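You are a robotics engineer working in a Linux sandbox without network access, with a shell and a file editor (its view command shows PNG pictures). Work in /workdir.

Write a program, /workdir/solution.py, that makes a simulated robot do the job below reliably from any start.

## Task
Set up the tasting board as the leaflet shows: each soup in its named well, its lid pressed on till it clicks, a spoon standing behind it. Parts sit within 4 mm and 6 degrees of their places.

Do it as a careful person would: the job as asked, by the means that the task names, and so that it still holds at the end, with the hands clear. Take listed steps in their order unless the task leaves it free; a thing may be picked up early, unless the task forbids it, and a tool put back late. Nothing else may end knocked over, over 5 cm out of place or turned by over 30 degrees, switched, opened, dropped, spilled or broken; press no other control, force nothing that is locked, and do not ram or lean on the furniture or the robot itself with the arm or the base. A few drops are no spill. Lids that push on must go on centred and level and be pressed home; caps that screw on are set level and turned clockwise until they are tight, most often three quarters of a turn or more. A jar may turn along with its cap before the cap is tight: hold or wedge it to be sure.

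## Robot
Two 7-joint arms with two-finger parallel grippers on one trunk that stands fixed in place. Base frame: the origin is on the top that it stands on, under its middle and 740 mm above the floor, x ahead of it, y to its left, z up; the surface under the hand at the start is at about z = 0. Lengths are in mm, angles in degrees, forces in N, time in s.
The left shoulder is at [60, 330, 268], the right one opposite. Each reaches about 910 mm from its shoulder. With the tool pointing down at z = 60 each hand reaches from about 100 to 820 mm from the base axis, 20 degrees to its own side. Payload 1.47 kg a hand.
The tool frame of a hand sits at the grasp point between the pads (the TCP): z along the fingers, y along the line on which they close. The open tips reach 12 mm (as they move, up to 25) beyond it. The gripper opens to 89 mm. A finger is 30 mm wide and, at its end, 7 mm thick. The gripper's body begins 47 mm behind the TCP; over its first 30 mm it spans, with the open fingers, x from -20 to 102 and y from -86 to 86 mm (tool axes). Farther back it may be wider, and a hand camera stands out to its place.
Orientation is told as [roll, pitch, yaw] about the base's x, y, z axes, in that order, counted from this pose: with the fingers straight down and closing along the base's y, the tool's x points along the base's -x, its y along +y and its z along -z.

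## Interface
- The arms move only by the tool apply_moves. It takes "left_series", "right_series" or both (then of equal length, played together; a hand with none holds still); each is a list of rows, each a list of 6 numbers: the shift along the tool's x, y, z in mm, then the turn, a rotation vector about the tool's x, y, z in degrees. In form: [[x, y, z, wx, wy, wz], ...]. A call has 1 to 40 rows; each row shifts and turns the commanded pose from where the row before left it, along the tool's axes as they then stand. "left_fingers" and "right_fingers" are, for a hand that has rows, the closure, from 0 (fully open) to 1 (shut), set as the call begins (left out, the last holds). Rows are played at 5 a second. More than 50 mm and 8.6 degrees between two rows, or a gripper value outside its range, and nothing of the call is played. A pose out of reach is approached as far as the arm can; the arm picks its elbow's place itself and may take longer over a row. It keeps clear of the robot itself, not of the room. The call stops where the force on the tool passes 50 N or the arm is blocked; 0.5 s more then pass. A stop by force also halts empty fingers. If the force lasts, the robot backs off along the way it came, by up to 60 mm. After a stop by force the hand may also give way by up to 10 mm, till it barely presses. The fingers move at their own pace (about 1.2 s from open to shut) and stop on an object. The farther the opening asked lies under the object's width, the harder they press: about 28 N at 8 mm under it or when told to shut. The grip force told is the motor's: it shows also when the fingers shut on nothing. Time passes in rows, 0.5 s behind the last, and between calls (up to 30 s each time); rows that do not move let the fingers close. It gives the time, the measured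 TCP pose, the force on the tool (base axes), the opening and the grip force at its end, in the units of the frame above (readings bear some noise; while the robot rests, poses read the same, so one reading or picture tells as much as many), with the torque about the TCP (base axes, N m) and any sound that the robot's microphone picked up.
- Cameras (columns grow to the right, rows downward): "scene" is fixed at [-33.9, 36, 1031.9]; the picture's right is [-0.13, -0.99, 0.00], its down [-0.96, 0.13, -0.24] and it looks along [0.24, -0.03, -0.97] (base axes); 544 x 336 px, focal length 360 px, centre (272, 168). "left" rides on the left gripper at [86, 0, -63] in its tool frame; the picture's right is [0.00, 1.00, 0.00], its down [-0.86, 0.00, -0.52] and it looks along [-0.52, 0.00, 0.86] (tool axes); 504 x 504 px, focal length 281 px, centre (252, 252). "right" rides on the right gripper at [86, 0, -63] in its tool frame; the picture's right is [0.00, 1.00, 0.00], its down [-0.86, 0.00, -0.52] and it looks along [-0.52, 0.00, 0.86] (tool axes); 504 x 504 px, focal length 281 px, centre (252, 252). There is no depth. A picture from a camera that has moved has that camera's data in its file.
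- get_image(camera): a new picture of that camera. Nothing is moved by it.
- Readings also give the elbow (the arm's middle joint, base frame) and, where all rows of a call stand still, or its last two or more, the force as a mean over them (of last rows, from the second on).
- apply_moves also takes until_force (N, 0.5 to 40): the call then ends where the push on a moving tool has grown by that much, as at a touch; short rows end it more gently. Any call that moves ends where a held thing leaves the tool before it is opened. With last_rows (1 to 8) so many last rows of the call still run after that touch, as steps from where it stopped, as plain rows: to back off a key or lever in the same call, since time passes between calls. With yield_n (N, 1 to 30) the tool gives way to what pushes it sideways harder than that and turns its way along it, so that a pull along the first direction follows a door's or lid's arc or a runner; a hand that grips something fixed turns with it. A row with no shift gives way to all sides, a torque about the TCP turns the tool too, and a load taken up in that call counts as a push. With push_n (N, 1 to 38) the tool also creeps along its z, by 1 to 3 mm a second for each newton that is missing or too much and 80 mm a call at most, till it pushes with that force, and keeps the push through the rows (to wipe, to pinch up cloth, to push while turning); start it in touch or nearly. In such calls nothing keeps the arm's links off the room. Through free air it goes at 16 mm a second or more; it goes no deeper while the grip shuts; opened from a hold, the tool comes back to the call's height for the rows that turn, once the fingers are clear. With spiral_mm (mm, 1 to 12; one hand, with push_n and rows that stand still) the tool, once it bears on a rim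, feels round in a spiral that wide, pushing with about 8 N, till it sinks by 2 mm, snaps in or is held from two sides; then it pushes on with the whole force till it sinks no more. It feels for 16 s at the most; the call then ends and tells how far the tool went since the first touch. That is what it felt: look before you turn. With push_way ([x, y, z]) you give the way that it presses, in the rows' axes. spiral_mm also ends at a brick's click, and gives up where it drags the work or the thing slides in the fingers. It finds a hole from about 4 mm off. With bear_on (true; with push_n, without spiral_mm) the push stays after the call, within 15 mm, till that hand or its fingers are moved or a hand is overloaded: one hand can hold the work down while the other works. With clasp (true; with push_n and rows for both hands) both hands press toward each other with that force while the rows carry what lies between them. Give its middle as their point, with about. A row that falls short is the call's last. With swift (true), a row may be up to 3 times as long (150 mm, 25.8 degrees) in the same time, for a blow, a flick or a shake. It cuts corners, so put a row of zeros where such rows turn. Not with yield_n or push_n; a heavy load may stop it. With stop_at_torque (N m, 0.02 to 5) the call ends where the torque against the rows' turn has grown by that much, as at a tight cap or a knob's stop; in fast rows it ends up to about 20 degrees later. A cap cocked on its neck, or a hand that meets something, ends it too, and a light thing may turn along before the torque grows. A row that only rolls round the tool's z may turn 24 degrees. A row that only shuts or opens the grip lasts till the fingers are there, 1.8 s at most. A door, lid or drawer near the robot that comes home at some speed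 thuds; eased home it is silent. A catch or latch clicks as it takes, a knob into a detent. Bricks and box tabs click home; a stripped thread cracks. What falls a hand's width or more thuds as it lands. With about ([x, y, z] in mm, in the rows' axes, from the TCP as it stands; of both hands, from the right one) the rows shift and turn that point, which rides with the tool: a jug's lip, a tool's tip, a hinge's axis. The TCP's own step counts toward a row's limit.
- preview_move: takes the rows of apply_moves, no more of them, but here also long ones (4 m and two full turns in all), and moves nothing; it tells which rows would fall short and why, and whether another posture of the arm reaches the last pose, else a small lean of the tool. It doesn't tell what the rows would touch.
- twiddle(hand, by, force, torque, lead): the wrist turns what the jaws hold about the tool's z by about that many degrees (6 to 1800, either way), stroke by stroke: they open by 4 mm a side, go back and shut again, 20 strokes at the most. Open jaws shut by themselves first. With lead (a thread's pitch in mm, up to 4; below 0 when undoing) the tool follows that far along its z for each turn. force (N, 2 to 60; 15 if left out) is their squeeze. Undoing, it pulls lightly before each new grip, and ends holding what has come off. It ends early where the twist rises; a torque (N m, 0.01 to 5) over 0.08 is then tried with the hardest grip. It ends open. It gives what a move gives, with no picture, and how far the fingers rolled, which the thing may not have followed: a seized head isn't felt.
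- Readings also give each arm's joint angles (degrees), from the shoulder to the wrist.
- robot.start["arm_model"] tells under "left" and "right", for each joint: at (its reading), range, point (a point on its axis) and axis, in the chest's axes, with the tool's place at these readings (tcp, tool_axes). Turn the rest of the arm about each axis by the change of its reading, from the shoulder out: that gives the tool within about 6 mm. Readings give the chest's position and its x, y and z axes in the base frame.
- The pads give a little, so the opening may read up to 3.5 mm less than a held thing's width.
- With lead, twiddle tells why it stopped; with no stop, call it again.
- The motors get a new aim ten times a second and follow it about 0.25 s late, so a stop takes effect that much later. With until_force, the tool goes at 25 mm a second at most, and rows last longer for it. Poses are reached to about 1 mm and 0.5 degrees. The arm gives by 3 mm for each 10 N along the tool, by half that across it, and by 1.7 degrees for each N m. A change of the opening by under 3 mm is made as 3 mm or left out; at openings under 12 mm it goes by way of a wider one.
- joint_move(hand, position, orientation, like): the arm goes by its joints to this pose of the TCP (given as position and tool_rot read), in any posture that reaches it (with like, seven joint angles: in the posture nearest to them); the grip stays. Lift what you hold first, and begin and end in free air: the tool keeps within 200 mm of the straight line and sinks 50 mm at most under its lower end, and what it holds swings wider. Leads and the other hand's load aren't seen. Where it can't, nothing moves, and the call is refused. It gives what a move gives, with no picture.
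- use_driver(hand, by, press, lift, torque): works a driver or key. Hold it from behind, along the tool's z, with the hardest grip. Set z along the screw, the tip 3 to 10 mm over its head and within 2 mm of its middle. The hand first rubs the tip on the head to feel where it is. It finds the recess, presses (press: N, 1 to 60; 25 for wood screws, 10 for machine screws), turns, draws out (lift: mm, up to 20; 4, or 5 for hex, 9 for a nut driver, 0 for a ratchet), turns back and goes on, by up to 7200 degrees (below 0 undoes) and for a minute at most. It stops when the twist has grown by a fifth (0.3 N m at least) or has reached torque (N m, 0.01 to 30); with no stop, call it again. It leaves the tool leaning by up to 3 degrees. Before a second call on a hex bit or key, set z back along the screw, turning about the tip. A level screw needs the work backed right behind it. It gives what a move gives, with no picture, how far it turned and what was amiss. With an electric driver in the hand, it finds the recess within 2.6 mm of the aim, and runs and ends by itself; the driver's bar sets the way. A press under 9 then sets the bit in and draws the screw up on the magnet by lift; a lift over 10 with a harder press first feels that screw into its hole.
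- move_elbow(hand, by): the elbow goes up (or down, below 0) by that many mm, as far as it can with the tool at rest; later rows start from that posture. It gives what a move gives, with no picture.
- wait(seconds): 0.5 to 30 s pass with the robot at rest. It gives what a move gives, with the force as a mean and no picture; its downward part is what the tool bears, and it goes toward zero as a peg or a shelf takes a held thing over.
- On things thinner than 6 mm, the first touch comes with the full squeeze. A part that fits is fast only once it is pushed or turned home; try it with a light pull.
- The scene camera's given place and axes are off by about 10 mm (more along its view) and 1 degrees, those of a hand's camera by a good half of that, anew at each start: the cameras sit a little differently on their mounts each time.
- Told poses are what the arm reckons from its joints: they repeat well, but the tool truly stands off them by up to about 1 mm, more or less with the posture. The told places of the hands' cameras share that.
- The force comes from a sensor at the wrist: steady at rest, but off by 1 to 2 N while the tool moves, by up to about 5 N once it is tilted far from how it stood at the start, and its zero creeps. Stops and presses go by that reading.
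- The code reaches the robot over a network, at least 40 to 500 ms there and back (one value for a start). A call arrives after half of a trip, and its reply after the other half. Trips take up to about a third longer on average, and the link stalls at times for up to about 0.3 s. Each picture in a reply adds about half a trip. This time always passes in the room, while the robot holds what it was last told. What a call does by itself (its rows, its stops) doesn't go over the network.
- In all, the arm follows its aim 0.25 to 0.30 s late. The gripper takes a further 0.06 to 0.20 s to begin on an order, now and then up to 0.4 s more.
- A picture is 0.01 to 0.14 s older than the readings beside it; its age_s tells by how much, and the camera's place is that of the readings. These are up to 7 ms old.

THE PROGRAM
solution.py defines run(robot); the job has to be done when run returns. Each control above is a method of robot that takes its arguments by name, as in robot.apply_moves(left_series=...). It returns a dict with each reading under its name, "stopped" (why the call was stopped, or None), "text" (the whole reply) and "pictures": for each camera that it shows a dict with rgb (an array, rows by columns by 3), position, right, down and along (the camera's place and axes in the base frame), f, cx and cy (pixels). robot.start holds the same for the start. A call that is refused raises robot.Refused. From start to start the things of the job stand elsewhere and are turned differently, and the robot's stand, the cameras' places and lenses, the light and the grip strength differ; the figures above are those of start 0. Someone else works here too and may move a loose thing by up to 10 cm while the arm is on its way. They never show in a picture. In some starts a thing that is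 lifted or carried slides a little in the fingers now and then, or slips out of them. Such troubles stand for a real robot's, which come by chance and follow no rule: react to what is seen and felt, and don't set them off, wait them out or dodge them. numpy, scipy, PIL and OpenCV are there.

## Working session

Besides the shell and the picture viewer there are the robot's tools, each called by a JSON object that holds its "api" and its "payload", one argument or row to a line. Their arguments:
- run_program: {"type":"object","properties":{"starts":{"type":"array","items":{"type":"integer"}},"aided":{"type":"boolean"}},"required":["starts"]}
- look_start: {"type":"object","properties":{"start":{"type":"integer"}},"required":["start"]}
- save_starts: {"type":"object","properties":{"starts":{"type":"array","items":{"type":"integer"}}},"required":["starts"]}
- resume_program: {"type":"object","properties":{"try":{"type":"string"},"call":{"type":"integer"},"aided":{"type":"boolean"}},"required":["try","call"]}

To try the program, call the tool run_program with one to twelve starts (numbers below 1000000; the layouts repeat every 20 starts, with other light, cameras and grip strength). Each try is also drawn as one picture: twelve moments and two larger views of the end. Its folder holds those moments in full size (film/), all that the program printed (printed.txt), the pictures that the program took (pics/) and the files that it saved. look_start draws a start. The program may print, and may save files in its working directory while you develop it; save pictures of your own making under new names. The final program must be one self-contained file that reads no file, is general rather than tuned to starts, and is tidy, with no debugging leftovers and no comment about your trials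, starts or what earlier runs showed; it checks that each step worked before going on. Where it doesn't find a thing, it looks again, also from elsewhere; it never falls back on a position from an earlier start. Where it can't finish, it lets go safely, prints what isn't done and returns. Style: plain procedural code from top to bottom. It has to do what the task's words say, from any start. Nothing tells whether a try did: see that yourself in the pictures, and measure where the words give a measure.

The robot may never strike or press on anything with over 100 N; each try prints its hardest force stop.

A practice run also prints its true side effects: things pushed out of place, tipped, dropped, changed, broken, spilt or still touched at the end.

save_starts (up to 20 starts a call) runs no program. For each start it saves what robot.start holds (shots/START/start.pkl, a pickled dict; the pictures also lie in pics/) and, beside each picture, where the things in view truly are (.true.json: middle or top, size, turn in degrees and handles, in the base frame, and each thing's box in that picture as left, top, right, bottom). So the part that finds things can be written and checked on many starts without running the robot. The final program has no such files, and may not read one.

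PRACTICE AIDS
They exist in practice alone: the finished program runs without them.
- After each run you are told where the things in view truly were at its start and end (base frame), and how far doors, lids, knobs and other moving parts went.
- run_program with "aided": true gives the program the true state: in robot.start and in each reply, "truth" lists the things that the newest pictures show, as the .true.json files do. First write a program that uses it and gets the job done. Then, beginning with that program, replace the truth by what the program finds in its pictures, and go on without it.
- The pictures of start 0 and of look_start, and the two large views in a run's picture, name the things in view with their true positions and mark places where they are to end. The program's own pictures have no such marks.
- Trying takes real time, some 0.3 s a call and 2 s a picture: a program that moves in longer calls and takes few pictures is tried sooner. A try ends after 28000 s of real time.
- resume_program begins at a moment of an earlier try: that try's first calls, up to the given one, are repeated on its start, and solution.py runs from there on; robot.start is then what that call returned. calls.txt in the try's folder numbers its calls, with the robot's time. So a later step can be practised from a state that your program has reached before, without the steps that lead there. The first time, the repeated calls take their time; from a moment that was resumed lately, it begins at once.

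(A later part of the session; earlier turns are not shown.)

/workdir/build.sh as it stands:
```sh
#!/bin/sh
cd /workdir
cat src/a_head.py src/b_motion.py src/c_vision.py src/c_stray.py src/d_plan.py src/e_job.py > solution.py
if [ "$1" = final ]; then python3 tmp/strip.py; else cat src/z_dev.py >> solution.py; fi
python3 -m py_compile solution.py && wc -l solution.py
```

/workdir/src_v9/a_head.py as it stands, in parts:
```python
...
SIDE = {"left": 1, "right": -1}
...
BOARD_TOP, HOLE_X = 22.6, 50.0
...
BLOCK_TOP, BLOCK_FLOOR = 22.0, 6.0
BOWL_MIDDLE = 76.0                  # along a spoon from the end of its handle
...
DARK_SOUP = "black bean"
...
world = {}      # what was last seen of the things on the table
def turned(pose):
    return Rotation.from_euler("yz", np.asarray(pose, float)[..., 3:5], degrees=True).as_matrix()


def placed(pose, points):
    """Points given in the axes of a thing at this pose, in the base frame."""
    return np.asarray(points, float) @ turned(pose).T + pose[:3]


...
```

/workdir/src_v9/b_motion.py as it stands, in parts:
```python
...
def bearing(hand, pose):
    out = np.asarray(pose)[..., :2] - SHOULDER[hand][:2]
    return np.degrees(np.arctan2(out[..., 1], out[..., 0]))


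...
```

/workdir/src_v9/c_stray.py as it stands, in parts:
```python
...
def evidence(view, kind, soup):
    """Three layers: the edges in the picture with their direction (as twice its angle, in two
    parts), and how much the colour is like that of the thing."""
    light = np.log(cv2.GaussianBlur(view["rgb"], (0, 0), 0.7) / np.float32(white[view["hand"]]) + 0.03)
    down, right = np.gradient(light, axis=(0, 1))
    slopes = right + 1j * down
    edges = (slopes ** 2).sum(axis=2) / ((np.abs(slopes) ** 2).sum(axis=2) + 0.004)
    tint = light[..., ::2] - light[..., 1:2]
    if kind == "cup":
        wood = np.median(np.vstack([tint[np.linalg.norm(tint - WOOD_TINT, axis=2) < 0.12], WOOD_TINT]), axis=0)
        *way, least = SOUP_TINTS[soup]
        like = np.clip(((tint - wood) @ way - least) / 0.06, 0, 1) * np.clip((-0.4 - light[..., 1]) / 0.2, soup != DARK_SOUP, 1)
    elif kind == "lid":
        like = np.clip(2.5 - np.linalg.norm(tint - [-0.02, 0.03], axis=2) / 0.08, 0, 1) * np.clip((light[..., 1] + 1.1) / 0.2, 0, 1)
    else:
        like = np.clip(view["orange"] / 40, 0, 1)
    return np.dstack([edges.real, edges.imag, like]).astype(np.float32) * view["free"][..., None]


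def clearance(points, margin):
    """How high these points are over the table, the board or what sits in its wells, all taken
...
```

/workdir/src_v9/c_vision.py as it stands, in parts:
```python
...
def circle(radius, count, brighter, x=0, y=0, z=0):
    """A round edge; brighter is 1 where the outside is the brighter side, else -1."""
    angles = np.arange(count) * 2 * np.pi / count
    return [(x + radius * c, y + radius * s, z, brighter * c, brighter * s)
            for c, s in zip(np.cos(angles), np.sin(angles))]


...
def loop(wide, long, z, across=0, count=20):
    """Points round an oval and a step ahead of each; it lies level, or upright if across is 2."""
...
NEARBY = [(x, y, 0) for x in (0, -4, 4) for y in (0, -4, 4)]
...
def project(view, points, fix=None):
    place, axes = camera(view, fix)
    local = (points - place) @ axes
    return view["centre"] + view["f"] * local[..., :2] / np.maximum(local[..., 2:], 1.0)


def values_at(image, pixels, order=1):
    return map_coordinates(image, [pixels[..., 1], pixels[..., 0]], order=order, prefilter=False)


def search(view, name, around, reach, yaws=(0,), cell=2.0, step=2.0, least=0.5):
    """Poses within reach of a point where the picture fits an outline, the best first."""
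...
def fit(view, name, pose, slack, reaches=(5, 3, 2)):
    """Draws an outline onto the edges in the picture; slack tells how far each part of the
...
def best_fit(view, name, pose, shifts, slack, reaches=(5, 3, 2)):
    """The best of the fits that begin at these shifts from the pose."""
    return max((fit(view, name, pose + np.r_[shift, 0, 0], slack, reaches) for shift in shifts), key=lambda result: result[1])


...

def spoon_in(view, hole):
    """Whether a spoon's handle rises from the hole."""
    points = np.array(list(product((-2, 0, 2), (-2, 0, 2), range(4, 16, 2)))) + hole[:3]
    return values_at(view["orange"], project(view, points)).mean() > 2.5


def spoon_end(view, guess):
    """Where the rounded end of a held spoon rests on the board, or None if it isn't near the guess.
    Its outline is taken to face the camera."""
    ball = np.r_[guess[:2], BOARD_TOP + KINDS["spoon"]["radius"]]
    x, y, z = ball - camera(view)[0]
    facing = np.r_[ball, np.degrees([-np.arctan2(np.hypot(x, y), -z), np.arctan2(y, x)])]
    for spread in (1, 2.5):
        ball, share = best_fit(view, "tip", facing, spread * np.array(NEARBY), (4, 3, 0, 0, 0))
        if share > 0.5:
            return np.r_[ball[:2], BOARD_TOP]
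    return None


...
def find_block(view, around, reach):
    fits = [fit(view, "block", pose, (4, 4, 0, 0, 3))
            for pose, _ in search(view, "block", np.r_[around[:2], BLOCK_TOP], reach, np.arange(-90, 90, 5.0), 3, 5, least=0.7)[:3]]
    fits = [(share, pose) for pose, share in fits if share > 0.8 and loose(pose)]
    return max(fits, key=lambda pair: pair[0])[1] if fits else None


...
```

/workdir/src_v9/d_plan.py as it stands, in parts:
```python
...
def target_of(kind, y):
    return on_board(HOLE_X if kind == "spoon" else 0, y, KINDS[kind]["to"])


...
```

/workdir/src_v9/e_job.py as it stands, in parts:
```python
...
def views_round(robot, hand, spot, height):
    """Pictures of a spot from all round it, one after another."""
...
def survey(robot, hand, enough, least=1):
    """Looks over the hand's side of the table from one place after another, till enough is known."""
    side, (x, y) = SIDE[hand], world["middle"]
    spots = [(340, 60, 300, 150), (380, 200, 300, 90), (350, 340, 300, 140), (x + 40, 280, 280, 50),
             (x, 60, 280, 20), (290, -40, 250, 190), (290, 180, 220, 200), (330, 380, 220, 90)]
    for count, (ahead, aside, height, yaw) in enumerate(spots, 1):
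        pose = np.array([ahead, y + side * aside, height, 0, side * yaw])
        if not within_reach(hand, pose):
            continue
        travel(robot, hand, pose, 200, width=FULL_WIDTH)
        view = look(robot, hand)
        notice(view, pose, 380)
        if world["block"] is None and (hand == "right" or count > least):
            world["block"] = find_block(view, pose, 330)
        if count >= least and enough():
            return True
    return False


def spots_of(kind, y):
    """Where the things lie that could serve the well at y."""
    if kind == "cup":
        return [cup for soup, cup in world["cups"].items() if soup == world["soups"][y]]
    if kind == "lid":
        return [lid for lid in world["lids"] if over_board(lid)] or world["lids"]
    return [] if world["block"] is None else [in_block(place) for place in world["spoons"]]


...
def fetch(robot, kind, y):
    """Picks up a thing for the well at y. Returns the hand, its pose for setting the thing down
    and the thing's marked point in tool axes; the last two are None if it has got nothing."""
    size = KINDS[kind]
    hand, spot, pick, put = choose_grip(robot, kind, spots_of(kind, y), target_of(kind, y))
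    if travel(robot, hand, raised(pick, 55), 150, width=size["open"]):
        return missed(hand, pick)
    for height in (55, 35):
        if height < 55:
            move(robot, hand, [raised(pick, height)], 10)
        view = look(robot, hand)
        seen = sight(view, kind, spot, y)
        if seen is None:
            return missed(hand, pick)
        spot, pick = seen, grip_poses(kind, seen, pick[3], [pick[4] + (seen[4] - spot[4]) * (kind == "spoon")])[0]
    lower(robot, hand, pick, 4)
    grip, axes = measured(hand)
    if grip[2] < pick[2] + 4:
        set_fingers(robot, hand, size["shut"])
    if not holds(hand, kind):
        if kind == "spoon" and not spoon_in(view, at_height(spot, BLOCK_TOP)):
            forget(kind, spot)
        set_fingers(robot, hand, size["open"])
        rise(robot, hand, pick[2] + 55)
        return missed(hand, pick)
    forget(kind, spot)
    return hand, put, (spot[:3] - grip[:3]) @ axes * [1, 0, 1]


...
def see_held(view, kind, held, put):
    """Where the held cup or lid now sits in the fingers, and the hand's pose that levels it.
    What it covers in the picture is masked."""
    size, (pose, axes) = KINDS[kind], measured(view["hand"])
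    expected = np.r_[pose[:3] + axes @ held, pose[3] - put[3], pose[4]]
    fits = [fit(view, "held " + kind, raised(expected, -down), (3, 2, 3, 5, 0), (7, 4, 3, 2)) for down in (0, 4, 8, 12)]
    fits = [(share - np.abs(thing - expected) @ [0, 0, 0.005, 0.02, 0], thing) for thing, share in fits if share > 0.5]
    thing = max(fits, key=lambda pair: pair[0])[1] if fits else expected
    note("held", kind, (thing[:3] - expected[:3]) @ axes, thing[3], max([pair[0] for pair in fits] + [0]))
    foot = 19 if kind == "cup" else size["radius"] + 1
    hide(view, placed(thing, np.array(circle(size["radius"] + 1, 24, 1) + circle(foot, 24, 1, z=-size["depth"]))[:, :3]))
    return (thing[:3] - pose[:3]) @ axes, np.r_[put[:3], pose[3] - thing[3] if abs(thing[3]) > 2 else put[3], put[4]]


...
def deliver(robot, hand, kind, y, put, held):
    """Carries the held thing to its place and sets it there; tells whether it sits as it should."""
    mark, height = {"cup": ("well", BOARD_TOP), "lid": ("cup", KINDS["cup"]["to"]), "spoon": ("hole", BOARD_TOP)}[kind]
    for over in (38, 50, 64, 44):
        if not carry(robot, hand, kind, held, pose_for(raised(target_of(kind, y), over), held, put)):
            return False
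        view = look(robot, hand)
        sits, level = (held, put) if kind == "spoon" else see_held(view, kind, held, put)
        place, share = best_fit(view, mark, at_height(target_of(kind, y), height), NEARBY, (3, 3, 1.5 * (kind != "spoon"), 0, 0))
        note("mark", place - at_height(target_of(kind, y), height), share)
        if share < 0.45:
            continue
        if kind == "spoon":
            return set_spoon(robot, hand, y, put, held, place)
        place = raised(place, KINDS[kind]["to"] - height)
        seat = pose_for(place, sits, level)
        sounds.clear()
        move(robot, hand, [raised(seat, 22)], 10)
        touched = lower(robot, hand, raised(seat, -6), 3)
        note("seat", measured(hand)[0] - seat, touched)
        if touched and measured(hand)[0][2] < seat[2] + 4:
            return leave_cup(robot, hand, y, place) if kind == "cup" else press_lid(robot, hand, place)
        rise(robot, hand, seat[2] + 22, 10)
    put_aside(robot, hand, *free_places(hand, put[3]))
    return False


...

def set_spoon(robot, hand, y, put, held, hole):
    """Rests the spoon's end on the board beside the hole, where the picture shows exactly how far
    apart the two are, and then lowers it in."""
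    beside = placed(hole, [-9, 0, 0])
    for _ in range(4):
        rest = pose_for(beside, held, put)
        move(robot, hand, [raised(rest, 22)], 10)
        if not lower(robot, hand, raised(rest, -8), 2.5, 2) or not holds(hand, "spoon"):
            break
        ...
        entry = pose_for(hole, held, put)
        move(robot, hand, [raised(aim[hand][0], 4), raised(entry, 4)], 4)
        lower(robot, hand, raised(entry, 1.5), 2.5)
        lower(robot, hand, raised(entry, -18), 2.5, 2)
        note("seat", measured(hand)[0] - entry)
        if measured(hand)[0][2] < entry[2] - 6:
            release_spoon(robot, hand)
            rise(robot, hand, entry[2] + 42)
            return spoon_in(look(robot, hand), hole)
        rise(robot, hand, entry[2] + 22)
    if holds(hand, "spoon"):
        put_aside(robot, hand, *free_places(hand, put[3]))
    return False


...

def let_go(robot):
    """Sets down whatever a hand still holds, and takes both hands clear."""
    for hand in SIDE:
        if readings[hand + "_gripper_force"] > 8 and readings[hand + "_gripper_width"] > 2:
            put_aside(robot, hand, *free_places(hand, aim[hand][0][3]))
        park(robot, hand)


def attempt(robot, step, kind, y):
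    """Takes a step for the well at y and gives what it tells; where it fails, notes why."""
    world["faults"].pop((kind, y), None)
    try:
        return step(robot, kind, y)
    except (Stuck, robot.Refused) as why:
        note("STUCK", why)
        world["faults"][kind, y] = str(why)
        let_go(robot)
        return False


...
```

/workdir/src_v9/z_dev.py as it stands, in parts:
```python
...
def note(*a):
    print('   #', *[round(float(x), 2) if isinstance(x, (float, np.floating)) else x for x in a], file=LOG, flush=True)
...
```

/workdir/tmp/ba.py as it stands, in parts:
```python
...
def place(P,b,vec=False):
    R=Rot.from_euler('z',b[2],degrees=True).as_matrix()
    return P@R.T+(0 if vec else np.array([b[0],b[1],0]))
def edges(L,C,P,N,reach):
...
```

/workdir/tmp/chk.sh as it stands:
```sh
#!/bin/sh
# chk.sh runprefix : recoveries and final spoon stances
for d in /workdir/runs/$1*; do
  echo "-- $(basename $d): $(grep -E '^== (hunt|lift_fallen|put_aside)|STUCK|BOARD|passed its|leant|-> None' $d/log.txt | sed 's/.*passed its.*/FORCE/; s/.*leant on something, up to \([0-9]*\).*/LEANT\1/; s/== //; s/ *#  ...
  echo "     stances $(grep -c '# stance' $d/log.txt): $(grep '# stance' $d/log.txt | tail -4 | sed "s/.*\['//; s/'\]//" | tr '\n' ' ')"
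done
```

```bash
cd /workdir/tmp && python3 t86.py 2>&1 | cut -c1-220
```

```text
pitch -32.0 8 fit-exp mean [ 0.9   0.36 -1.34  0.12] sd [1.33 0.4  1.48 0.34] share 0.38 0.0 truth-tcp [  0.45  -0.09 -23.88] [0.86 0.57 0.78] early 1
pitch -24.0 15 fit-exp mean [-0.49  0.03 -1.12 -0.25] sd [0.97 0.61 2.17 0.87] share 0.73 0.51 truth-tcp [  0.58  -0.13 -24.2 ] [0.79 0.39 2.04] early 2
pitch -16.0 20 fit-exp mean [-0.42  0.15 -0.71  0.01] sd [0.59 0.5  0.59 0.55] share 0.78 0.54 truth-tcp [  0.4   -0.02 -23.16] [0.75 0.45 0.73] early 3
pitch -8.0 16 fit-exp mean [-0.06  0.06 -0.98 -0.12] sd [0.68 0.51 0.62 0.33] share 0.86 0.78 truth-tcp [  0.98   0.14 -23.94] [0.89 0.54 0.83] early 0
pitch 0.0 116 fit-exp mean [-0.1   0.12 -0.98 -0.07] sd [0.48 0.58 1.1  0.17] share 0.87 0.55 truth-tcp [  0.55  -0.03 -23.77] [0.83 0.45 1.19] early 1
pitch 12.0 4 fit-exp mean [-0.76  0.2  -0.45 -0.2 ] sd [0.35 0.97 0.25 0.21] share 0.91 0.84 truth-tcp [  0.12  -0.11 -23.5 ] [0.56 0.53 0.31] early 0
[-24.    -2.02  -0.8   -0.14  -1.72   0.69   0.88   0.18 -24.     0.    14.8 ] 049_start52/l047.pkl
[-16.    -1.47  -0.1   -0.33  -0.66   0.66   1.3   -0.5  -20.7    1.    13.9 ] 049_start56/r085.pkl
[-16.    -1.79   0.6    1.15   0.92   0.54  -0.64   0.07 -23.6    0.     2.4 ] 049_start56/l156.pkl
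[-32.     2.77   0.08  -3.69  -0.35   0.57   0.14   0.04 -24.4    0.    -1.4 ] 049_start60/l096.pkl
[-32.     0.     0.     0.    -0.2    0.     0.14  -1.41 -24.9    3.     2.6 ] 049_start62/l076.pkl
[-16.     0.1    0.51  -1.43  -0.02   0.86   0.4   -0.3  -23.7    0.    21.7 ] 049_start63/l041.pkl
[  0.    -0.7   -0.2   -0.6    0.08   0.82  -0.3   -0.3  -22.7    0.    23.1 ] 050_start64/l097.pkl
[-16.    -1.18  -0.5   -0.23  -0.12   0.76  -1.     0.4  -23.1    0.    24.1 ] 050_start65/l040.pkl
[-24.    -1.51  -1.1    0.2   -1.75   0.67   0.81   0.3  -23.6    0.     1.3 ] 050_start72/l047.pkl
[  0.    -0.3    1.07  -7.5    0.05   0.55  -0.35   1.59 -29.8    3.     0.1 ] 051_start88/l065.pkl
[  0.    -2.    -0.31   1.5   -1.04   0.74   0.29   0.08 -24.3    0.     2.8 ] 054_start90/l072.pkl
[-24.    -2.33  -0.     0.06  -1.46   0.77   0.16  -0.56 -24.7    0.    14.3 ] 054_start92/l047.pkl
[-32.     3.46   0.9   -3.85   0.65   0.52   0.07   0.27 -23.8    0.    10.5 ] 054_start93/l094.pkl
[ -8.    -2.16   0.8    1.01  -1.25   0.79   1.3    1.1  -23.     0.     2.8 ] 054_start94/l039.pkl
[  0.     0.1    2.5   -1.5    0.25   0.68   0.43   1.95 -24.8    5.     1.2 ] 054_start94/l057.pkl
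```

```bash
cd /workdir && python3 - <<'E'
import sys
sys.path.insert(0,'tmp'); from ed import *
sub('c_vision.py','''def spoon_in(view, hole):
    """Whether a spoon's handle rises from the hole."""
    points = np.array(list(product((-2, 0, 2), (-2, 0, 2), range(4, 16, 2)))) + hole[:3]
    return values_at(view["orange"], project(view, points)).mean() > 2.5
''','''def spoon_at(view, spot, least=2.5):
    """Whether a spoon's handle rises from the spot."""
    points = np.array(list(product((-2, 0, 2), (-2, 0, 2), range(4, 16, 2)))) + spot[:3]
    return values_at(view["orange"], project(view, points)).mean() > least
''')
sub('c_vision.py','''        if share > 0.5:
            return np.r_[ball[:2], BOARD_TOP]
''','''        tip = np.r_[ball[:2], BOARD_TOP]
        if share > 0.5 and spoon_at(view, tip, 6):
            return tip
''')
sub('e_job.py','not spoon_in(view, at_height','not spoon_at(view, at_height')
sub('e_job.py','return spoon_in(look','return spoon_at(look')
sub('e_job.py','''    foot = 19 if kind''','''    if kind == "cup":
        thing[:2] = (thing + expected)[:2] / 2   # the picture tells a cup's sideways place no better than the grip does
    foot = 19 if kind''')
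E
grep -n spoon_in src/*.py; ./build.sh
```

```text
1574 solution.py
```

{"api": "run_program", "payload": {
  "starts": [92],
  "aided": true
}}

```text
start 92: the program ran to its end; ended at 562 s after 343 calls; force stops 0; side effects: none; picture: runs/055_start92/film.png
truly, at the start (base frame, mm): tomato soup sample middle [132.0, 205.0, 23.0], turned -31.0 degrees; split pea soup sample middle [299.0, 397.0, 23.0], turned 158.0 degrees; corn soup sample middle [254.0, 312.0, 23.0], turned -38.0 degrees; black bean soup sample middle [258.0, 87.0, 23.0], turned 11.0 degrees; tasting spoon middle [450.0, -154.0, 52.0], turned -74.0 degrees; tasting spoon middle [462.0, -197.0, 52.0], turned -74.0 degrees; tasting spoon middle [474.0, -239.0, 52.0], turned -74.0 degrees; tasting spoon middle [486.0, -281.0, 52.0], turned -74.0 degrees; dome lid middle [142.0, -123.0, 9.0], turned 61.0 degrees; dome lid middle [209.0, -260.0, 9.0], turned 48.0 degrees; dome lid middle [367.0, -137.0, 9.0], turned 78.0 degrees; dome lid middle [344.0, -235.0, 9.0], turned 78.0 degrees; leaflet middle [562.0, 128.0, 133.0], turned -85.0 degrees; tasting board middle [369.0, 92.0, 12.0], turned -90.0 degrees; spoon block middle [468.0, -218.0, 11.0], turned -74.0 degrees; spoon carton middle [677.0, -268.0, 58.0], turned -91.0 degrees
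truly, at the end (base frame, mm): tomato soup sample middle [369.0, 213.0, 32.0], turned -107.0 degrees; split pea soup sample middle [368.0, 133.0, 32.0], turned 158.0 degrees; corn soup sample middle [368.0, 52.0, 32.0], turned -67.0 degrees; black bean soup sample middle [368.0, -27.0, 32.0], turned 55.0 degrees; tasting spoon middle [418.0, 213.0, 55.0], turned -90.0 degrees; tasting spoon middle [418.0, 132.0, 55.0], turned -90.0 degrees; tasting spoon middle [418.0, 52.0, 55.0], turned -90.0 degrees; tasting spoon middle [418.0, -28.0, 55.0], turned -90.0 degrees; dome lid middle [368.0, 133.0, 57.0], turned 104.0 degrees; dome lid middle [368.0, -27.0, 57.0], turned 81.0 degrees; dome lid middle [368.0, 52.0, 57.0], turned 33.0 degrees; dome lid middle [369.0, 213.0, 57.0], turned 78.0 degrees; spoon block middle [467.0, -218.0, 11.0], turned -74.0 degrees; napkin carton middle [677.0, 512.0, 58.0], turned -92.0 degrees; spoon carton middle [677.0, -328.0, 58.0], turned -89.0 degrees; napkin carton middle [677.0, 452.0, 58.0], turned -88.0 degrees
elbow 356 done 12 {}
```

```bash
cd /workdir && sh tmp/chk.sh 055; grep -n "# held cup\|# seat\|# tip" runs/055_start92/log.txt | cut -c1-140; cp -r src src_v10; ./build.sh final; cat > tmp/unused.py <<'E'
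import ast,collections
src=open('/workdir/solution.py').read(); tree=ast.parse(src)
loads=collections.Counter(n.id for n in ast.walk(tree) if isinstance(n,ast.Name) and isinstance(n.ctx,ast.Load))
for n in tree.body:
    if isinstance(n,(ast.FunctionDef,ast.ClassDef)):
        if not loads[n.name] and n.name!='run': print('unused def',n.name)
        if isinstance(n,ast.FunctionDef):
            l={m.id for m in ast.walk(n) if isinstance(m,ast.Name) and isinstance(m.ctx,ast.Load)}
            s={m.id for m in ast.walk(n) if isinstance(m,ast.Name) and isinstance(m.ctx,ast.Store)}|{a.arg for a in n.args.args}
            if s-l-{'_'}: print(n.name,'unused locals',s-l-{'_'})
    elif isinstance(n,ast.Assign):
        for m in ast.walk(n):
            if isinstance(m,ast.Name) and isinstance(m.ctx,ast.Store) and not loads[m.id]: print('unused const',m.id)
    elif isinstance(n,(ast.Import,ast.ImportFrom)):
        for a in n.names:
            if not loads[a.asname or a.name]: print('unused import',a.name)
import builtins
defined={m.id for m in ast.walk(tree) if isinstance(m,ast.Name) and isinstance(m.ctx,ast.Store)}|{m.name for m in ast.walk(tree) if isinstance(m,(ast.FunctionDef,ast.ClassDef,ast.ExceptHandler))}|{m.arg for m in ast.walk(tree) if isinstance(m,ast.arg)}|{a.asname or a.name for m in ast.walk(tree) if isinstance(m,(ast.Import,ast.ImportFrom)) for a in m.names}|set(dir(builtins))
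print('undefined',set(loads)-defined)
print('longest',max(map(len,src.splitlines())),sum(len(l)>130 for l in src.splitlines()))
E
python3 tmp/unused.py; grep -n "truth\|note(\|print(\|open(" solution.py
```

```text
-- 055_start92: 
     stances 10: T0 Y0[-1.0, 0.0] T0 Y0[-1.0, -1.0] T0 Y0[-1.0, -1.0] T0 Y0[-1.0, -1.0] 
55:   # held cup [ 2.6 -0.1 -0.9] -1.47 0.78
60:   # seat [ 0.1 -0.   2.1  0.1 -0.1] True
82:   # held cup [ 0.1 -0.3  0.8] 0.01 0.88
87:   # seat [-0.6 -0.1 -0.1 -0.   0. ] True
109:   # held cup [0.9 0.3 0.5] -0.0 0.88
114:   # seat [-0.5 -0.1  0.4  0.1 -0.1] True
137:   # held cup [ 0.2 -0.1  1. ] 0.15 0.92
142:   # seat [ 0.1 -0.1  0.2 -0.2 -0.1] True
171:   # seat [ 0.4 -0.2 -1.3  0.2 -0. ] True
208:   # seat [-0.  -0.3 -0.9 -0.2 -0. ] True
243:   # seat [ 0.2  0.1 -2.  -0.2  0. ] True
278:   # seat [-0.2 -0.   1.7 -0.3 -0.2] True
314:   # tip [-1.  -0.7  0.5] hole [9.5 0.9]
319:   # seat [  0.2   0.7 -14.   -0.   -0. ]
346:   # tip [-1.1 -1.3  0.2] hole [10.1  0.9]
351:   # seat [  0.5  -0.2 -14.   -0.1   0.1]
378:   # tip [-1.2 -1.5  0.1] hole [10.3  1.2]
383:   # seat [  0.1  -0.4 -14.   -0.    0.1]
410:   # tip [-1.6 -1.3  0.2] hole [10.3  1.1]
415:   # seat [ -0.    0.3 -13.7  -0.   -0. ]
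1498 solution.py
search unused locals {'score'}
set_spoon unused locals {'y'}
undefined set()
longest 137 13
1485:        print("Nothing is done:", why)
1498:            print(f"Not done: the {kind} for the {world['soups'][y]} well:", world["faults"].get((kind, y), "its cup is missing"))
```

```bash
cd /workdir && python3 - <<'E'
import sys
sys.path.insert(0,'tmp'); from ed import *
sub('e_job.py','def set_spoon(robot, hand, y, put, held, hole):','def set_spoon(robot, hand, put, held, hole):')
sub('e_job.py','set_spoon(robot, hand, y, put, held, place)','set_spoon(robot, hand, put, held, place)')
sub('e_job.py','''        if count >= least and enough():
            return True
    return False
''','''        if count >= least and enough():
            return
''')
E
./build.sh final; python3 tmp/unused.py; awk 'length>130{print FILENAME":"FNR": "$0}' solution.py; grep -n "#" solution.py | grep -v "^[0-9]*:# ----" | cut -c1-170
```

```text
1497 solution.py
search unused locals {'score'}
undefined set()
longest 137 13
solution.py:303:     return [(x, y, -0.95 * brighter * x / radius, dx, dy) for x, y, _, dx, dy in circle(radius, 32, brighter) if abs(y) < 0.95 * radius]
solution.py:438:     pixels, beside, ahead = (project(view, placed(pose, points + shift)) for shift in (0, np.cross(ways, [0, 0, 0.1]), 0.1 * ways))
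solution.py:440:     normals *= np.sign((normals * (ahead - pixels)).sum(axis=1, keepdims=True)) / (np.linalg.norm(normals, axis=1, keepdims=True) + 1e-9)
solution.py:572:             for pose, _ in search(view, "block", np.r_[around[:2], BLOCK_TOP], reach, np.arange(-90, 90, 5.0), 3, 5, least=0.7)[:3]]
solution.py:615:     starts = np.array([[np.r_[0.87 * blot.mean(axis=0)[:2], twist + half, 0, 0] for half in (0, 180)] for twist in range(0, 180, 10)])
solution.py:617:     fits = [minimize(mismatch, start, method="Nelder-Mead", options={"initial_simplex": start + steps, "xatol": 0.05, "fatol": 0.05})
solution.py:631:     "spoon": (45, np.vstack([loop(9.5, 15, BOWL_MIDDLE, 2), [[(0, y, z), (0, y, z + 1)] for y in (-3, 3) for z in range(3, 60, 5)]]),
solution.py:649:         like = np.clip(2.5 - np.linalg.norm(tint - [-0.02, 0.03], axis=2) / 0.08, 0, 1) * np.clip((light[..., 1] + 1.1) / 0.2, 0, 1)
solution.py:672:     points = (np.vstack([edges[:, 0], edges[:, 1], inside]) - [0, 0, middle]) @ turned(poses).transpose(0, 2, 1) + poses[:, None, :3]
solution.py:706:     likeness[(np.abs(clearance(middles, -5) - 18) > 20) | ((middles - world["leaflet"][:3]) @ turned(world["leaflet"])[:, 0] > 10)] = 0
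solution.py:882:     poses = np.array([np.r_[spot[:4], bearing(hand, spot) + SIDE[hand] * turn] for spot in spots[best] for turn in range(60, 301, 30)])
solution.py:916:             grips += [(costs[n] + extra[n] - 60 * direct[n], hand, poses[n], upright[n], direct[n]) for n in np.flatnonzero(usable)]
solution.py:1343:     places = [np.array([x, world["middle"][1] + aside]) for x in (220, world["middle"][0] + 60) for aside in range(-400, 401, 200)]
18:LEAST_SPAN = {"left": 140, "right": 100}   # a folded arm may swing its elbow out, and on the left is a wall
22:TRIALS = ((10, EASY), (40, CRAMPED), (60, BENT_BACK))   # how many of the best ways are tried at each strain
24:# The board, in its own axes: x away from the label strip, y along the row of wells.
27:TABLE_HALF, TABLE_BACK = 600, 265   # the free top, counted from the board in its middle
30:BOWL_MIDDLE = 76.0                  # along a spoon from the end of its handle
31:CARRY_HEIGHT = 32.0                 # of a carried thing's underside over the bare table
32:SLIDE_ROOM = 24.0                   # and over other things, as it may slide down in the fingers
33:PATIENCE = 2400                     # s after which nothing more is begun
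37:# A tint is log(red / green), log(blue / green). Per soup: the way in which the tint of its cup
38:# differs from that of the wood, and by how much at least.
42:# A thing's pose is that of its marked point: a cup's rim, a lid's flange, a spoon's lower end.
43:# Per kind: that point's height over the thing's underside and its height where the thing belongs,
44:# how far the TCP stands above it in the grip, the thing's radius, and its width in the grip.
50:# Where along its axis a fallen thing may be gripped, the best place first.
52:# How far the hand may lean to set a righted thing down. A lid may drop the last bit.
55:readings = {}   # the robot's latest readings
56:sounds = []     # what has been heard since the thing in hand was taken to its place
57:aim = {}        # per hand: the commanded pose and the commanded tool axes
58:mount = {}      # per hand: how its camera really sits (a shift and a turn in the camera's axes)
59:white = {}      # per hand: the colour that white has in its camera
60:world = {}      # what was last seen of the things on the table
291:# An outline is a list of edge points (x, y, z), each with the level direction (dx, dy) in
292:# which the picture gets brighter there.
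332:# Each outline comes with the layer of the picture in which it shows best.
625:# Per kind: the height of its middle over its marked point, its edges, and points inside it.
1140:        thing[:2] = (thing + expected)[:2] / 2   # the picture tells a cup's sideways place no better than the grip does
```

{"api": "run_program", "payload": {
  "starts": [97]
}}

```text
start 97: the program ran to its end; ended at 614 s after 382 calls; force stops 0; side effects: none; picture: runs/056_start97/film.png
truly, at the start (base frame, mm): tomato soup sample middle [238.0, -45.0, 23.0], turned 85.0 degrees; split pea soup sample middle [411.0, 242.0, 23.0], turned 90.0 degrees; black bean soup sample middle [130.0, 224.0, 23.0], turned -91.0 degrees; tasting spoon middle [439.0, -267.0, 52.0], turned -86.0 degrees; tasting spoon middle [443.0, -311.0, 52.0], turned -86.0 degrees; tasting spoon middle [446.0, -355.0, 52.0], turned -86.0 degrees; tasting spoon middle [450.0, -399.0, 52.0], turned -86.0 degrees; dome lid middle [191.0, -242.0, 9.0], turned 89.0 degrees; dome lid middle [204.0, -349.0, 9.0], turned 126.0 degrees; dome lid middle [254.0, -142.0, 9.0], turned 101.0 degrees; dome lid middle [348.0, -302.0, 9.0], turned 87.0 degrees; leaflet middle [598.0, -11.0, 133.0], turned -90.0 degrees; spoon block middle [445.0, -333.0, 11.0], turned -86.0 degrees; tasting board middle [369.0, -8.0, 12.0], turned -90.0 degrees; spoon carton middle [677.0, -428.0, 58.0], turned -89.0 degrees; spoon carton middle [683.0, -488.0, 58.0], turned -91.0 degrees
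truly, at the end (base frame, mm): tomato soup sample middle [369.0, 113.0, 32.0], turned 116.0 degrees; split pea soup sample middle [369.0, 33.0, 32.0], turned 90.0 degrees; corn soup sample middle [369.0, -47.0, 32.0], turned 56.0 degrees; black bean soup sample middle [368.0, -127.0, 32.0], turned -91.0 degrees; tasting spoon middle [418.0, -127.0, 55.0], turned -90.0 degrees; dome lid middle [369.0, -47.0, 57.0], turned 103.0 degrees; dome lid middle [368.0, -127.0, 57.0], turned -172.0 degrees; dome lid middle [369.0, 113.0, 57.0], turned 26.0 degrees; dome lid middle [369.0, 33.0, 57.0], turned 41.0 degrees; spoon block middle [445.0, -333.0, 11.0], turned -86.0 degrees; napkin carton middle [677.0, 412.0, 58.0], turned -92.0 degrees; spoon carton middle [677.0, -428.0, 58.0], turned -89.0 degrees; spoon carton middle [677.0, -368.0, 58.0], turned -91.0 degrees; napkin carton middle [683.0, 472.0, 58.0], turned -88.0 degrees; spoon carton middle [683.0, -488.0, 58.0], turned -91.0 degrees; spoon carton middle [683.0, -308.0, 58.0], turned -88.0 degrees
```

View /workdir/runs/056_start97/film.png

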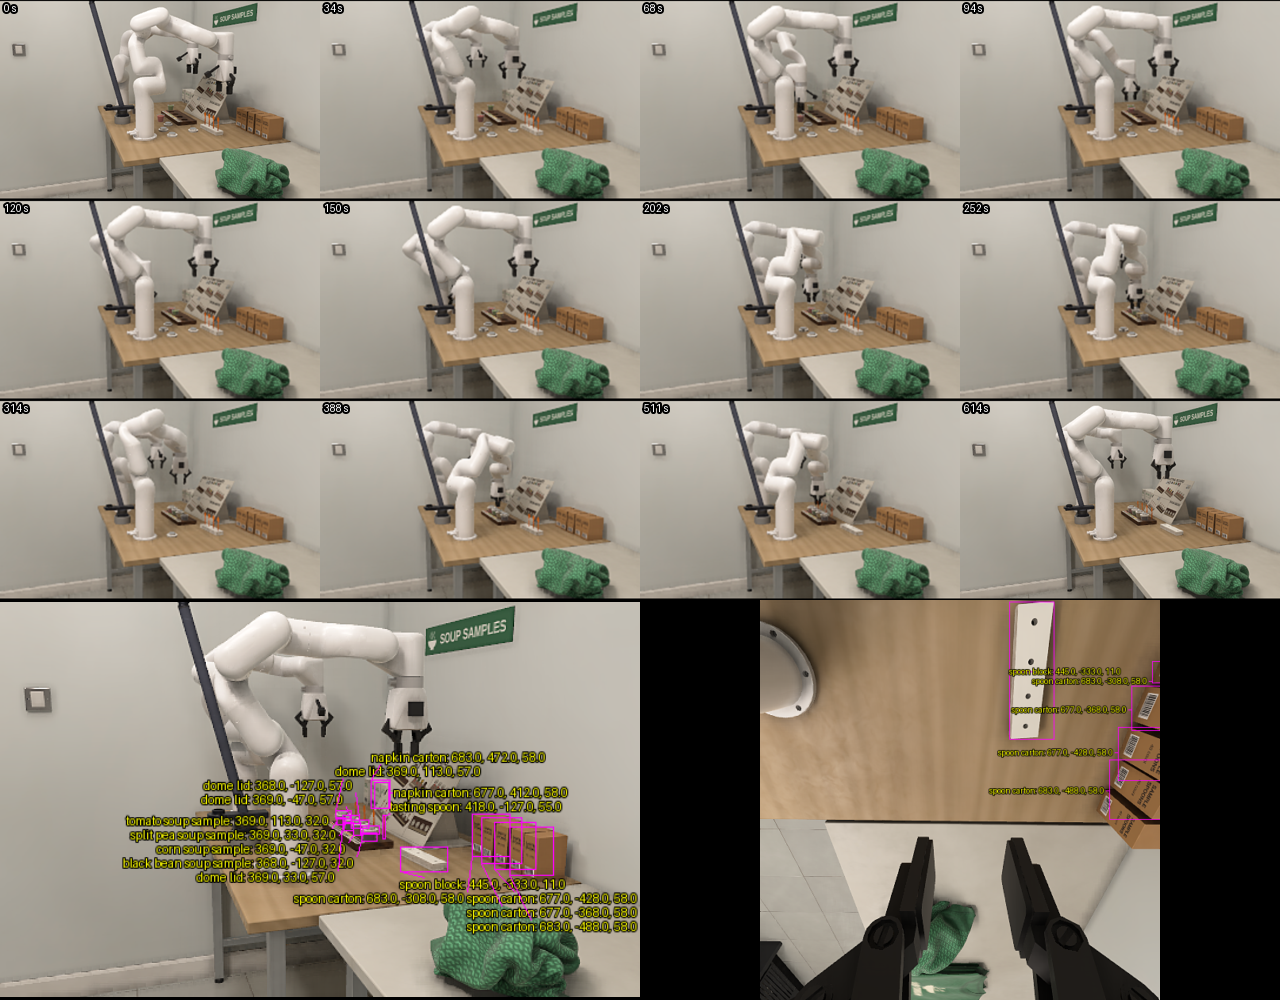

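```bash
cd /workdir && ls runs/056_start97 runs/056_start97/film; ls runs/056_start97/pics | tail -8; cat runs/056_start97/printed.txt; tail -12 runs/056_start97/calls.txt | cut -c1-200
```

```text
runs/056_start97:
calls.txt
film
film.png
pics
printed.txt
solution.py

runs/056_start97/film:
00_0s.png
01_34s.png
02_68s.png
03_94s.png
04_120s.png
05_150s.png
06_202s.png
07_252s.png
08_314s.png
09_388s.png
10_511s.png
11_614s.png
420_right.json
420_right.png
422_right.json
422_right.png
424_right.json
424_right.png
426_right.json
426_right.png
371 600.3 s apply_moves
372 600.5 s get_image
373 603.3 s apply_moves
374 603.5 s get_image
375 605.5 s apply_moves
376 605.7 s get_image
377 607.6 s apply_moves
378 607.9 s get_image
379 609.9 s apply_moves
380 610.1 s get_image
381 612.4 s apply_moves
382 614.0 s joint_move
```

```bash
cd /workdir && python3 - <<'E'
import sys
sys.path.insert(0,'tmp'); from ed import *
sub('e_job.py','''def attempt(robot, step, kind, y):''','''def last_look(robot):
    """Looks over the board from high above, and notes any lid that is no longer in its place."""
    unseen = [y for kind, y in world["done"] if kind == "lid"]
    for view in views_round(robot, "right", world["board"], 290):
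        note("last", [best_fit(view, "lid", target_of("lid", y), NEARBY, (2, 2, 2, 0, 0))[1] for y in unseen])
        unseen = [y for y in unseen if best_fit(view, "lid", target_of("lid", y), NEARBY, (2, 2, 2, 0, 0))[1] < 0.55]
        if not unseen:
            return
    world["faults"].update({("lid", y): "it is no longer seen on its cup" for y in unseen})


def attempt(robot, step, kind, y):''')
sub('e_job.py','''            break
    let_go(robot)
    for kind, y in product''','''            break
    let_go(robot)
    last_look(robot)
    for kind, y in product''')
# shorter lines
sub('c_vision.py','''    return [(x, y, -0.95 * brighter * x / radius, dx, dy) for x, y, _, dx, dy in circle(radius, 32, brighter) if abs(y) < 0.95 * radius]''',
'''    return [(x, y, -0.95 * brighter * x / radius, dx, dy)
            for x, y, _, dx, dy in circle(radius, 32, brighter) if abs(y) < 0.95 * radius]''')
sub('c_vision.py','''    pixels, beside, ahead = (project(view, placed(pose, points + shift)) for shift in (0, np.cross(ways, [0, 0, 0.1]), 0.1 * ways))
''','''    pixels, beside, ahead = (project(view, placed(pose, points + shift))
                             for shift in (0, np.cross(ways, [0, 0, 0.1]), 0.1 * ways))
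''')
sub('c_vision.py','''    normals *= np.sign((normals * (ahead - pixels)).sum(axis=1, keepdims=True)) / (np.linalg.norm(normals, axis=1, keepdims=True) + 1e-9)
''','''    normals /= np.linalg.norm(normals, axis=1, keepdims=True) + 1e-9
    normals *= np.sign((normals * (ahead - pixels)).sum(axis=1, keepdims=True))
''')
sub('c_vision.py','''    fits = [fit(view, "block", pose, (4, 4, 0, 0, 3))
            for pose, _ in search(view, "block", np.r_[around[:2], BLOCK_TOP], reach, np.arange(-90, 90, 5.0), 3, 5, least=0.7)[:3]]
''','''    peaks = search(view, "block", np.r_[around[:2], BLOCK_TOP], reach, np.arange(-90, 90, 5.0), 3, 5, least=0.7)
    fits = [fit(view, "block", pose, (4, 4, 0, 0, 3)) for pose, _ in peaks[:3]]
''')
sub('c_vision.py','''    starts = np.array([[np.r_[0.87 * blot.mean(axis=0)[:2], twist + half, 0, 0] for half in (0, 180)] for twist in range(0, 180, 10)])
    steps = np.vstack([np.zeros(5), np.diag([1.5, 1.5, 8, 1, 1])])
    fits = [minimize(mismatch, start, method="Nelder-Mead", options={"initial_simplex": start + steps, "xatol": 0.05, "fatol": 0.05})
            for start in min(starts, key=lambda pair: sum(map(mismatch, pair)))]
''','''    lean = 0.87 * blot.mean(axis=0)[:2]
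    guesses = np.array([[np.r_[lean, twist + half, 0, 0] for half in (0, 180)] for twist in range(0, 180, 10)])
    steps, limits = np.vstack([np.zeros(5), np.diag([1.5, 1.5, 8, 1, 1])]), {"xatol": 0.05, "fatol": 0.05}
    fits = [minimize(mismatch, guess, method="Nelder-Mead", options={"initial_simplex": guess + steps, **limits})
            for guess in min(guesses, key=lambda pair: sum(map(mismatch, pair)))]
''')
sub('c_stray.py','''    "spoon": (45, np.vstack([loop(9.5, 15, BOWL_MIDDLE, 2), [[(0, y, z), (0, y, z + 1)] for y in (-3, 3) for z in range(3, 60, 5)]]),
''','''    "spoon": (45, np.vstack([loop(9.5, 15, BOWL_MIDDLE, 2),
                             [[(0, y, z), (0, y, z + 1)] for y in (-3, 3) for z in range(3, 60, 5)]]),
''')
sub('c_stray.py','''        like = np.clip(2.5 - np.linalg.norm(tint - [-0.02, 0.03], axis=2) / 0.08, 0, 1) * np.clip((light[..., 1] + 1.1) / 0.2, 0, 1)
''','''        like = np.clip(2.5 - np.linalg.norm(tint - [-0.02, 0.03], axis=2) / 0.08, 0, 1)
        like *= np.clip((light[..., 1] + 1.1) / 0.2, 0, 1)
''')
sub('c_stray.py','''        like = np.clip(((tint - wood) @ way - least) / 0.06, 0, 1) * np.clip((-0.4 - light[..., 1]) / 0.2, soup != DARK_SOUP, 1)
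''','''        like = np.clip(((tint - wood) @ way - least) / 0.06, 0, 1)
        like *= np.clip((-0.4 - light[..., 1]) / 0.2, soup != DARK_SOUP, 1)
''')
sub('c_stray.py','''    points = (np.vstack([edges[:, 0], edges[:, 1], inside]) - [0, 0, middle]) @ turned(poses).transpose(0, 2, 1) + poses[:, None, :3]
''','''    points = np.vstack([edges[:, 0], edges[:, 1], inside]) - [0, 0, middle]
    points = points @ turned(poses).transpose(0, 2, 1) + poses[:, None, :3]
''')
sub('c_stray.py','''    likeness[(np.abs(clearance(middles, -5) - 18) > 20) | ((middles - world["leaflet"][:3]) @ turned(world["leaflet"])[:, 0] > 10)] = 0
''','''    likeness[np.abs(clearance(middles, -5) - 18) > 20] = 0
    likeness[(middles - world["leaflet"][:3]) @ turned(world["leaflet"])[:, 0] > 10] = 0
''')
sub('d_plan.py','''    poses = np.array([np.r_[spot[:4], bearing(hand, spot) + SIDE[hand] * turn] for spot in spots[best] for turn in range(60, 301, 30)])
''','''    poses = np.array([np.r_[spot[:4], bearing(hand, spot) + SIDE[hand] * turn]
                      for spot in spots[best] for turn in range(60, 301, 30)])
''')
sub('d_plan.py','''            grips += [(costs[n] + extra[n] - 60 * direct[n], hand, poses[n], upright[n], direct[n]) for n in np.flatnonzero(usable)]
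''','''            grips += [(costs[n] + extra[n] - 60 * direct[n], hand, poses[n], upright[n], direct[n])
                      for n in np.flatnonzero(usable)]
''')
sub('e_job.py','''    places = [np.array([x, world["middle"][1] + aside]) for x in (220, world["middle"][0] + 60) for aside in range(-400, 401, 200)]
''','''    places = [np.array([x, world["middle"][1] + aside])
              for x in (220, world["middle"][0] + 60) for aside in range(-400, 401, 200)]
''')
E
grep -n "TRIALS" src/*.py | cut -c1-120; sed -i 's/\bTRIALS\b/SHORTLISTS/' src/a_head.py src/d_plan.py; ./build.sh final; python3 tmp/unused.py; ./build.sh
cd tmp; python3 - <<'E'
from off import *
import inspect
print(inspect.getsource(lv))
E
```

```text
src/a_head.py:22:TRIALS = ((10, EASY), (40, CRAMPED), (60, BENT_BACK))   # how many of the best ways are tried at each s
src/d_plan.py:144:    for count, allowed in TRIALS:
src/d_plan.py:201:    for count, allowed in TRIALS[1:]:
1520 solution.py
search unused locals {'score'}
undefined set()
longest 130 0
1597 solution.py
def lv(f):
    d=pickle.load(open(f,'rb'));h='left' if f.split('/')[-1][0]=='l' else 'right'
    readings.update(d['r']);mount.update(d.get('mount',{}));white.update(d.get('white',{}));world.update(d.get('world',{}));v=make_view(h,d['pic']);v['truth']=d.get('truth');return v
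```

{"api": "run_program", "payload": {
  "starts": [98,99],
  "aided": true
}}

```text
start 98: the program ran to its end; ended at 686 s after 374 calls; force stops 0; side effects: none; picture: runs/057_start98/film.png
truly, at the start (base frame, mm): split pea soup sample middle [281.0, 186.0, 23.0], turned 1.0 degrees; corn soup sample middle [532.0, 373.0, 23.0], turned -59.0 degrees; black bean soup sample middle [273.0, 348.0, 23.0], turned -136.0 degrees; tasting spoon middle [554.0, -245.0, 52.0], turned -72.0 degrees; tasting spoon middle [568.0, -287.0, 52.0], turned -72.0 degrees; tasting spoon middle [582.0, -329.0, 52.0], turned -72.0 degrees; dome lid middle [312.0, -358.0, 9.0], turned 55.0 degrees; dome lid middle [295.0, -227.0, 9.0], turned 83.0 degrees; dome lid middle [406.0, -342.0, 9.0], turned -15.0 degrees; tasting board middle [419.0, -8.0, 12.0], turned -90.0 degrees; leaflet middle [676.0, 32.0, 133.0], turned -92.0 degrees; napkin carton middle [733.0, 292.0, 58.0], turned -92.0 degrees; napkin carton middle [727.0, 352.0, 58.0], turned -88.0 degrees
truly, at the end (base frame, mm): tomato soup sample middle [418.0, 113.0, 32.0], turned -151.0 degrees; split pea soup sample middle [419.0, 33.0, 32.0], turned 1.0 degrees; corn soup sample middle [418.0, -47.0, 32.0], turned -58.0 degrees; black bean soup sample middle [418.0, -127.0, 32.0], turned -166.0 degrees; tasting spoon middle [468.0, 112.0, 55.0], turned -88.0 degrees; tasting spoon middle [468.0, 32.0, 55.0], turned -88.0 degrees; tasting spoon middle [468.0, -45.0, 55.0], turned -90.0 degrees; tasting spoon middle [468.0, -128.0, 55.0], turned -89.0 degrees; dome lid middle [418.0, -127.0, 57.0], turned 123.0 degrees; dome lid middle [418.0, -47.0, 57.0], turned 55.0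 degrees; dome lid middle [418.0, 113.0, 57.0], turned 83.0 degrees; dome lid middle [419.0, 33.0, 57.0], turned 0.0 degrees; tasting board middle [419.0, -7.0, 12.0], turned -90.0 degrees; leaflet middle [676.0, 32.0, 133.0], turned -92.0 degrees; spoon block middle [575.0, -308.0, 11.0], turned -72.0 degrees
elbow 360 done 12 {}

start 99: the program ran to its end; ended at 548 s after 351 calls; force stops 0; side effects: none; picture: runs/057_start99/film.png
truly, at the start (base frame, mm): tomato soup sample middle [297.0, 265.0, 23.0], turned -120.0 degrees; split pea soup sample middle [369.0, 487.0, 23.0], turned -134.0 degrees; corn soup sample middle [256.0, 440.0, 23.0], turned 120.0 degrees; black bean soup sample middle [185.0, 150.0, 23.0], turned 159.0 degrees; tasting spoon middle [557.0, -208.0, 52.0], turned -118.0 degrees; tasting spoon middle [536.0, -246.0, 52.0], turned -118.0 degrees; tasting spoon middle [515.0, -285.0, 52.0], turned -118.0 degrees; tasting spoon middle [495.0, -324.0, 52.0], turned -118.0 degrees; dome lid middle [249.0, -92.0, 9.0], turned 124.0 degrees; dome lid middle [249.0, -214.0, 9.0], turned 70.0 degrees; dome lid middle [403.0, -208.0, 9.0], turned 100.0 degrees; dome lid middle [251.0, -323.0, 9.0], turned 98.0 degrees; leaflet middle [595.0, 67.0, 133.0], turned -89.0 degrees; tasting board middle [369.0, 42.0, 12.0], turned -90.0 degrees; spoon block middle [526.0, -266.0, 11.0], turned -118.0 degrees; napkin carton middle [683.0, 342.0, 58.0], turned -92.0 degrees
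truly, at the end (base frame, mm): tomato soup sample middle [368.0, 163.0, 32.0], turned -75.0 degrees; split pea soup sample middle [369.0, 83.0, 32.0], turned -148.0 degrees; corn soup sample middle [369.0, 3.0, 32.0], turned 92.0 degrees; black bean soup sample middle [369.0, -77.0, 32.0], turned 159.0 degrees; tasting spoon middle [418.0, -78.0, 55.0], turned -90.0 degrees; tasting spoon middle [419.0, 3.0, 55.0], turned -89.0 degrees; tasting spoon middle [418.0, 162.0, 55.0], turned -89.0 degrees; tasting spoon middle [419.0, 82.0, 55.0], turned -89.0 degrees; dome lid middle [369.0, 83.0, 57.0], turned 48.0 degrees; dome lid middle [369.0, 3.0, 57.0], turned 67.0 degrees; dome lid middle [368.0, 163.0, 57.0], turned 115.0 degrees; dome lid middle [369.0, -77.0, 57.0], turned 157.0 degrees; tasting board middle [369.0, 43.0, 12.0], turned -90.0 degrees; leaflet middle [595.0, 67.0, 133.0], turned -89.0 degrees; napkin carton middle [677.0, 462.0, 58.0], turned -92.0 degrees; napkin carton middle [677.0, 402.0, 58.0], turned -88.0 degrees
elbow 354 done 12 {}
```

```bash
cd /workdir && sh tmp/chk.sh 057; grep -h "# last" runs/057_*/log.txt; grep -h "# stance" runs/057_start98/log.txt; tail -n 6 runs/057_start98/log.txt | cut -c1-200; cat tmp/chk.sh
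```

```text
-- 057_start98: 
     stances 14: T0 Y2[-1.0, -1.0] T0 Y2[-1.0, -1.0] T3 Y0[-1.0, 2.0] T0 Y1[-1.0, -1.0] 
-- 057_start99: 
     stances 11: T0 Y1[-1.0, -1.0] T0 Y1[0.0, -1.0] T0 Y1[0.0, 0.0] T0 Y0[-1.0, -1.0] 
   # last [np.float64(0.9166666666666666), np.float64(1.0), np.float64(0.9791666666666666), np.float64(0.8958333333333334)]
   # last [np.float64(0.8958333333333334), np.float64(0.9375), np.float64(0.9791666666666666), np.float64(0.875)]
   # stance [ 0.6 -3.5] 0.96 ['T3 Y1[0.0, -3.0]']
   # stance [-0.3 -3.1] 0.16 ['T3 Y1[-1.0, -3.0]']
   # stance [3.9 1. ] 0.5 ['T4 Y1[2.0, 0.0]']
   # stance [-0.2 -0.9] 5.32 ['T0 Y5[-1.0, -1.0]']
   # stance [6.9 1.2] -1.0 ['T7 Y0[4.0, 1.0]']
   # stance [-0.1 -1. ] 1.23 ['T0 Y2[-1.0, -1.0]']
   # stance [2.1 5. ] 0.94 ['T6 Y1[1.0, 4.0]']
   # stance [-0.2 -1.2] 1.37 ['T0 Y2[-1.0, -1.0]']
   # stance [-1.1  2.2] 0.32 ['T3 Y0[-1.0, 2.0]']
   # stance [-0.7 -1. ] 0.76 ['T0 Y1[-1.0, -1.0]']
   # stance [ 0.  -1.4] 0.98 ['T0 Y2[-1.0, -1.0]']
   # stance [-0.2 -0.9] 1.65 ['T0 Y2[-1.0, -1.0]']
   # stance [-1.  2.] -0.49 ['T3 Y0[-1.0, 2.0]']
   # stance [-0.5 -0.9] 0.04 ['T0 Y1[-1.0, -1.0]']
371 r apply  [470.4, -205.5, 262.6] [0.2, 0.0, -89.5] F [-0.3, -0.4, 0.1] w 36.0 q [12, -9, 5, 121, 1, 68, -74] t 678.4 
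372 r joint  [350.5, -406.9, 330.4] [0.1, -0.1, -89.8] F [-0.1, -0.3, 0.2] w 36.0 q [-15, -35, 0, 131, 0, 84, -105] t 680.8 
373 r apply {'right_fingers': 0.0} [418.4, -8.2, 289.4] [-0.1, 0.1, -13.1] F [-0.3, -0.5, 0.2] w 88.5 q [15, 1, 27, 106, 0, 74, -125] t 685.2 
374 r PIC 
   # last [np.float64(0.9166666666666666), np.float64(1.0), np.float64(0.9791666666666666), np.float64(0.8958333333333334)]
   # mount {'right': array([-1.2,  4.1, -5.6,  0.6,  0.1,  0. ]), 'left': array([ 1.6,  5.2, -4.7, -0.1,  0.6,  0.1])} elbow-by 360.28 {'middle': array([419.8,  -7.4]), 'cups': {}, 'lids': [], 'block'
#!/bin/sh
# chk.sh runprefix : recoveries and final spoon stances
for d in /workdir/runs/$1*; do
  echo "-- $(basename $d): $(grep -E '^== (hunt|lift_fallen|put_aside)|STUCK|BOARD|passed its|leant|-> None' $d/log.txt | sed 's/.*passed its.*/FORCE/; s/.*leant on something, up to \([0-9]*\).*/LEANT\1/; s/== //; s/ *# sight \([a-z]*\).*/unseen-\1/; s/ *# BOARD.*/BOARD/' | cut -c1-70 | uniq -c | sed 's/^ *1 //; s/^ *//' | tr '\n' ';' | cut -c1-600)"
  echo "     stances $(grep -c '# stance' $d/log.txt): $(grep '# stance' $d/log.txt | tail -4 | sed "s/.*\['//; s/'\]//" | tr '\n' ' ')"
done
```

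```bash
cd /workdir && rm -rf src_v10 && cp -r src src_v10 && ./build.sh final && cp solution.py final_v10.py && md5sum solution.py && grep -c "note(" solution.py
```

```text
1520 solution.py
87de3ed3dc94c8c94762818ce99982d4  solution.py
0
```

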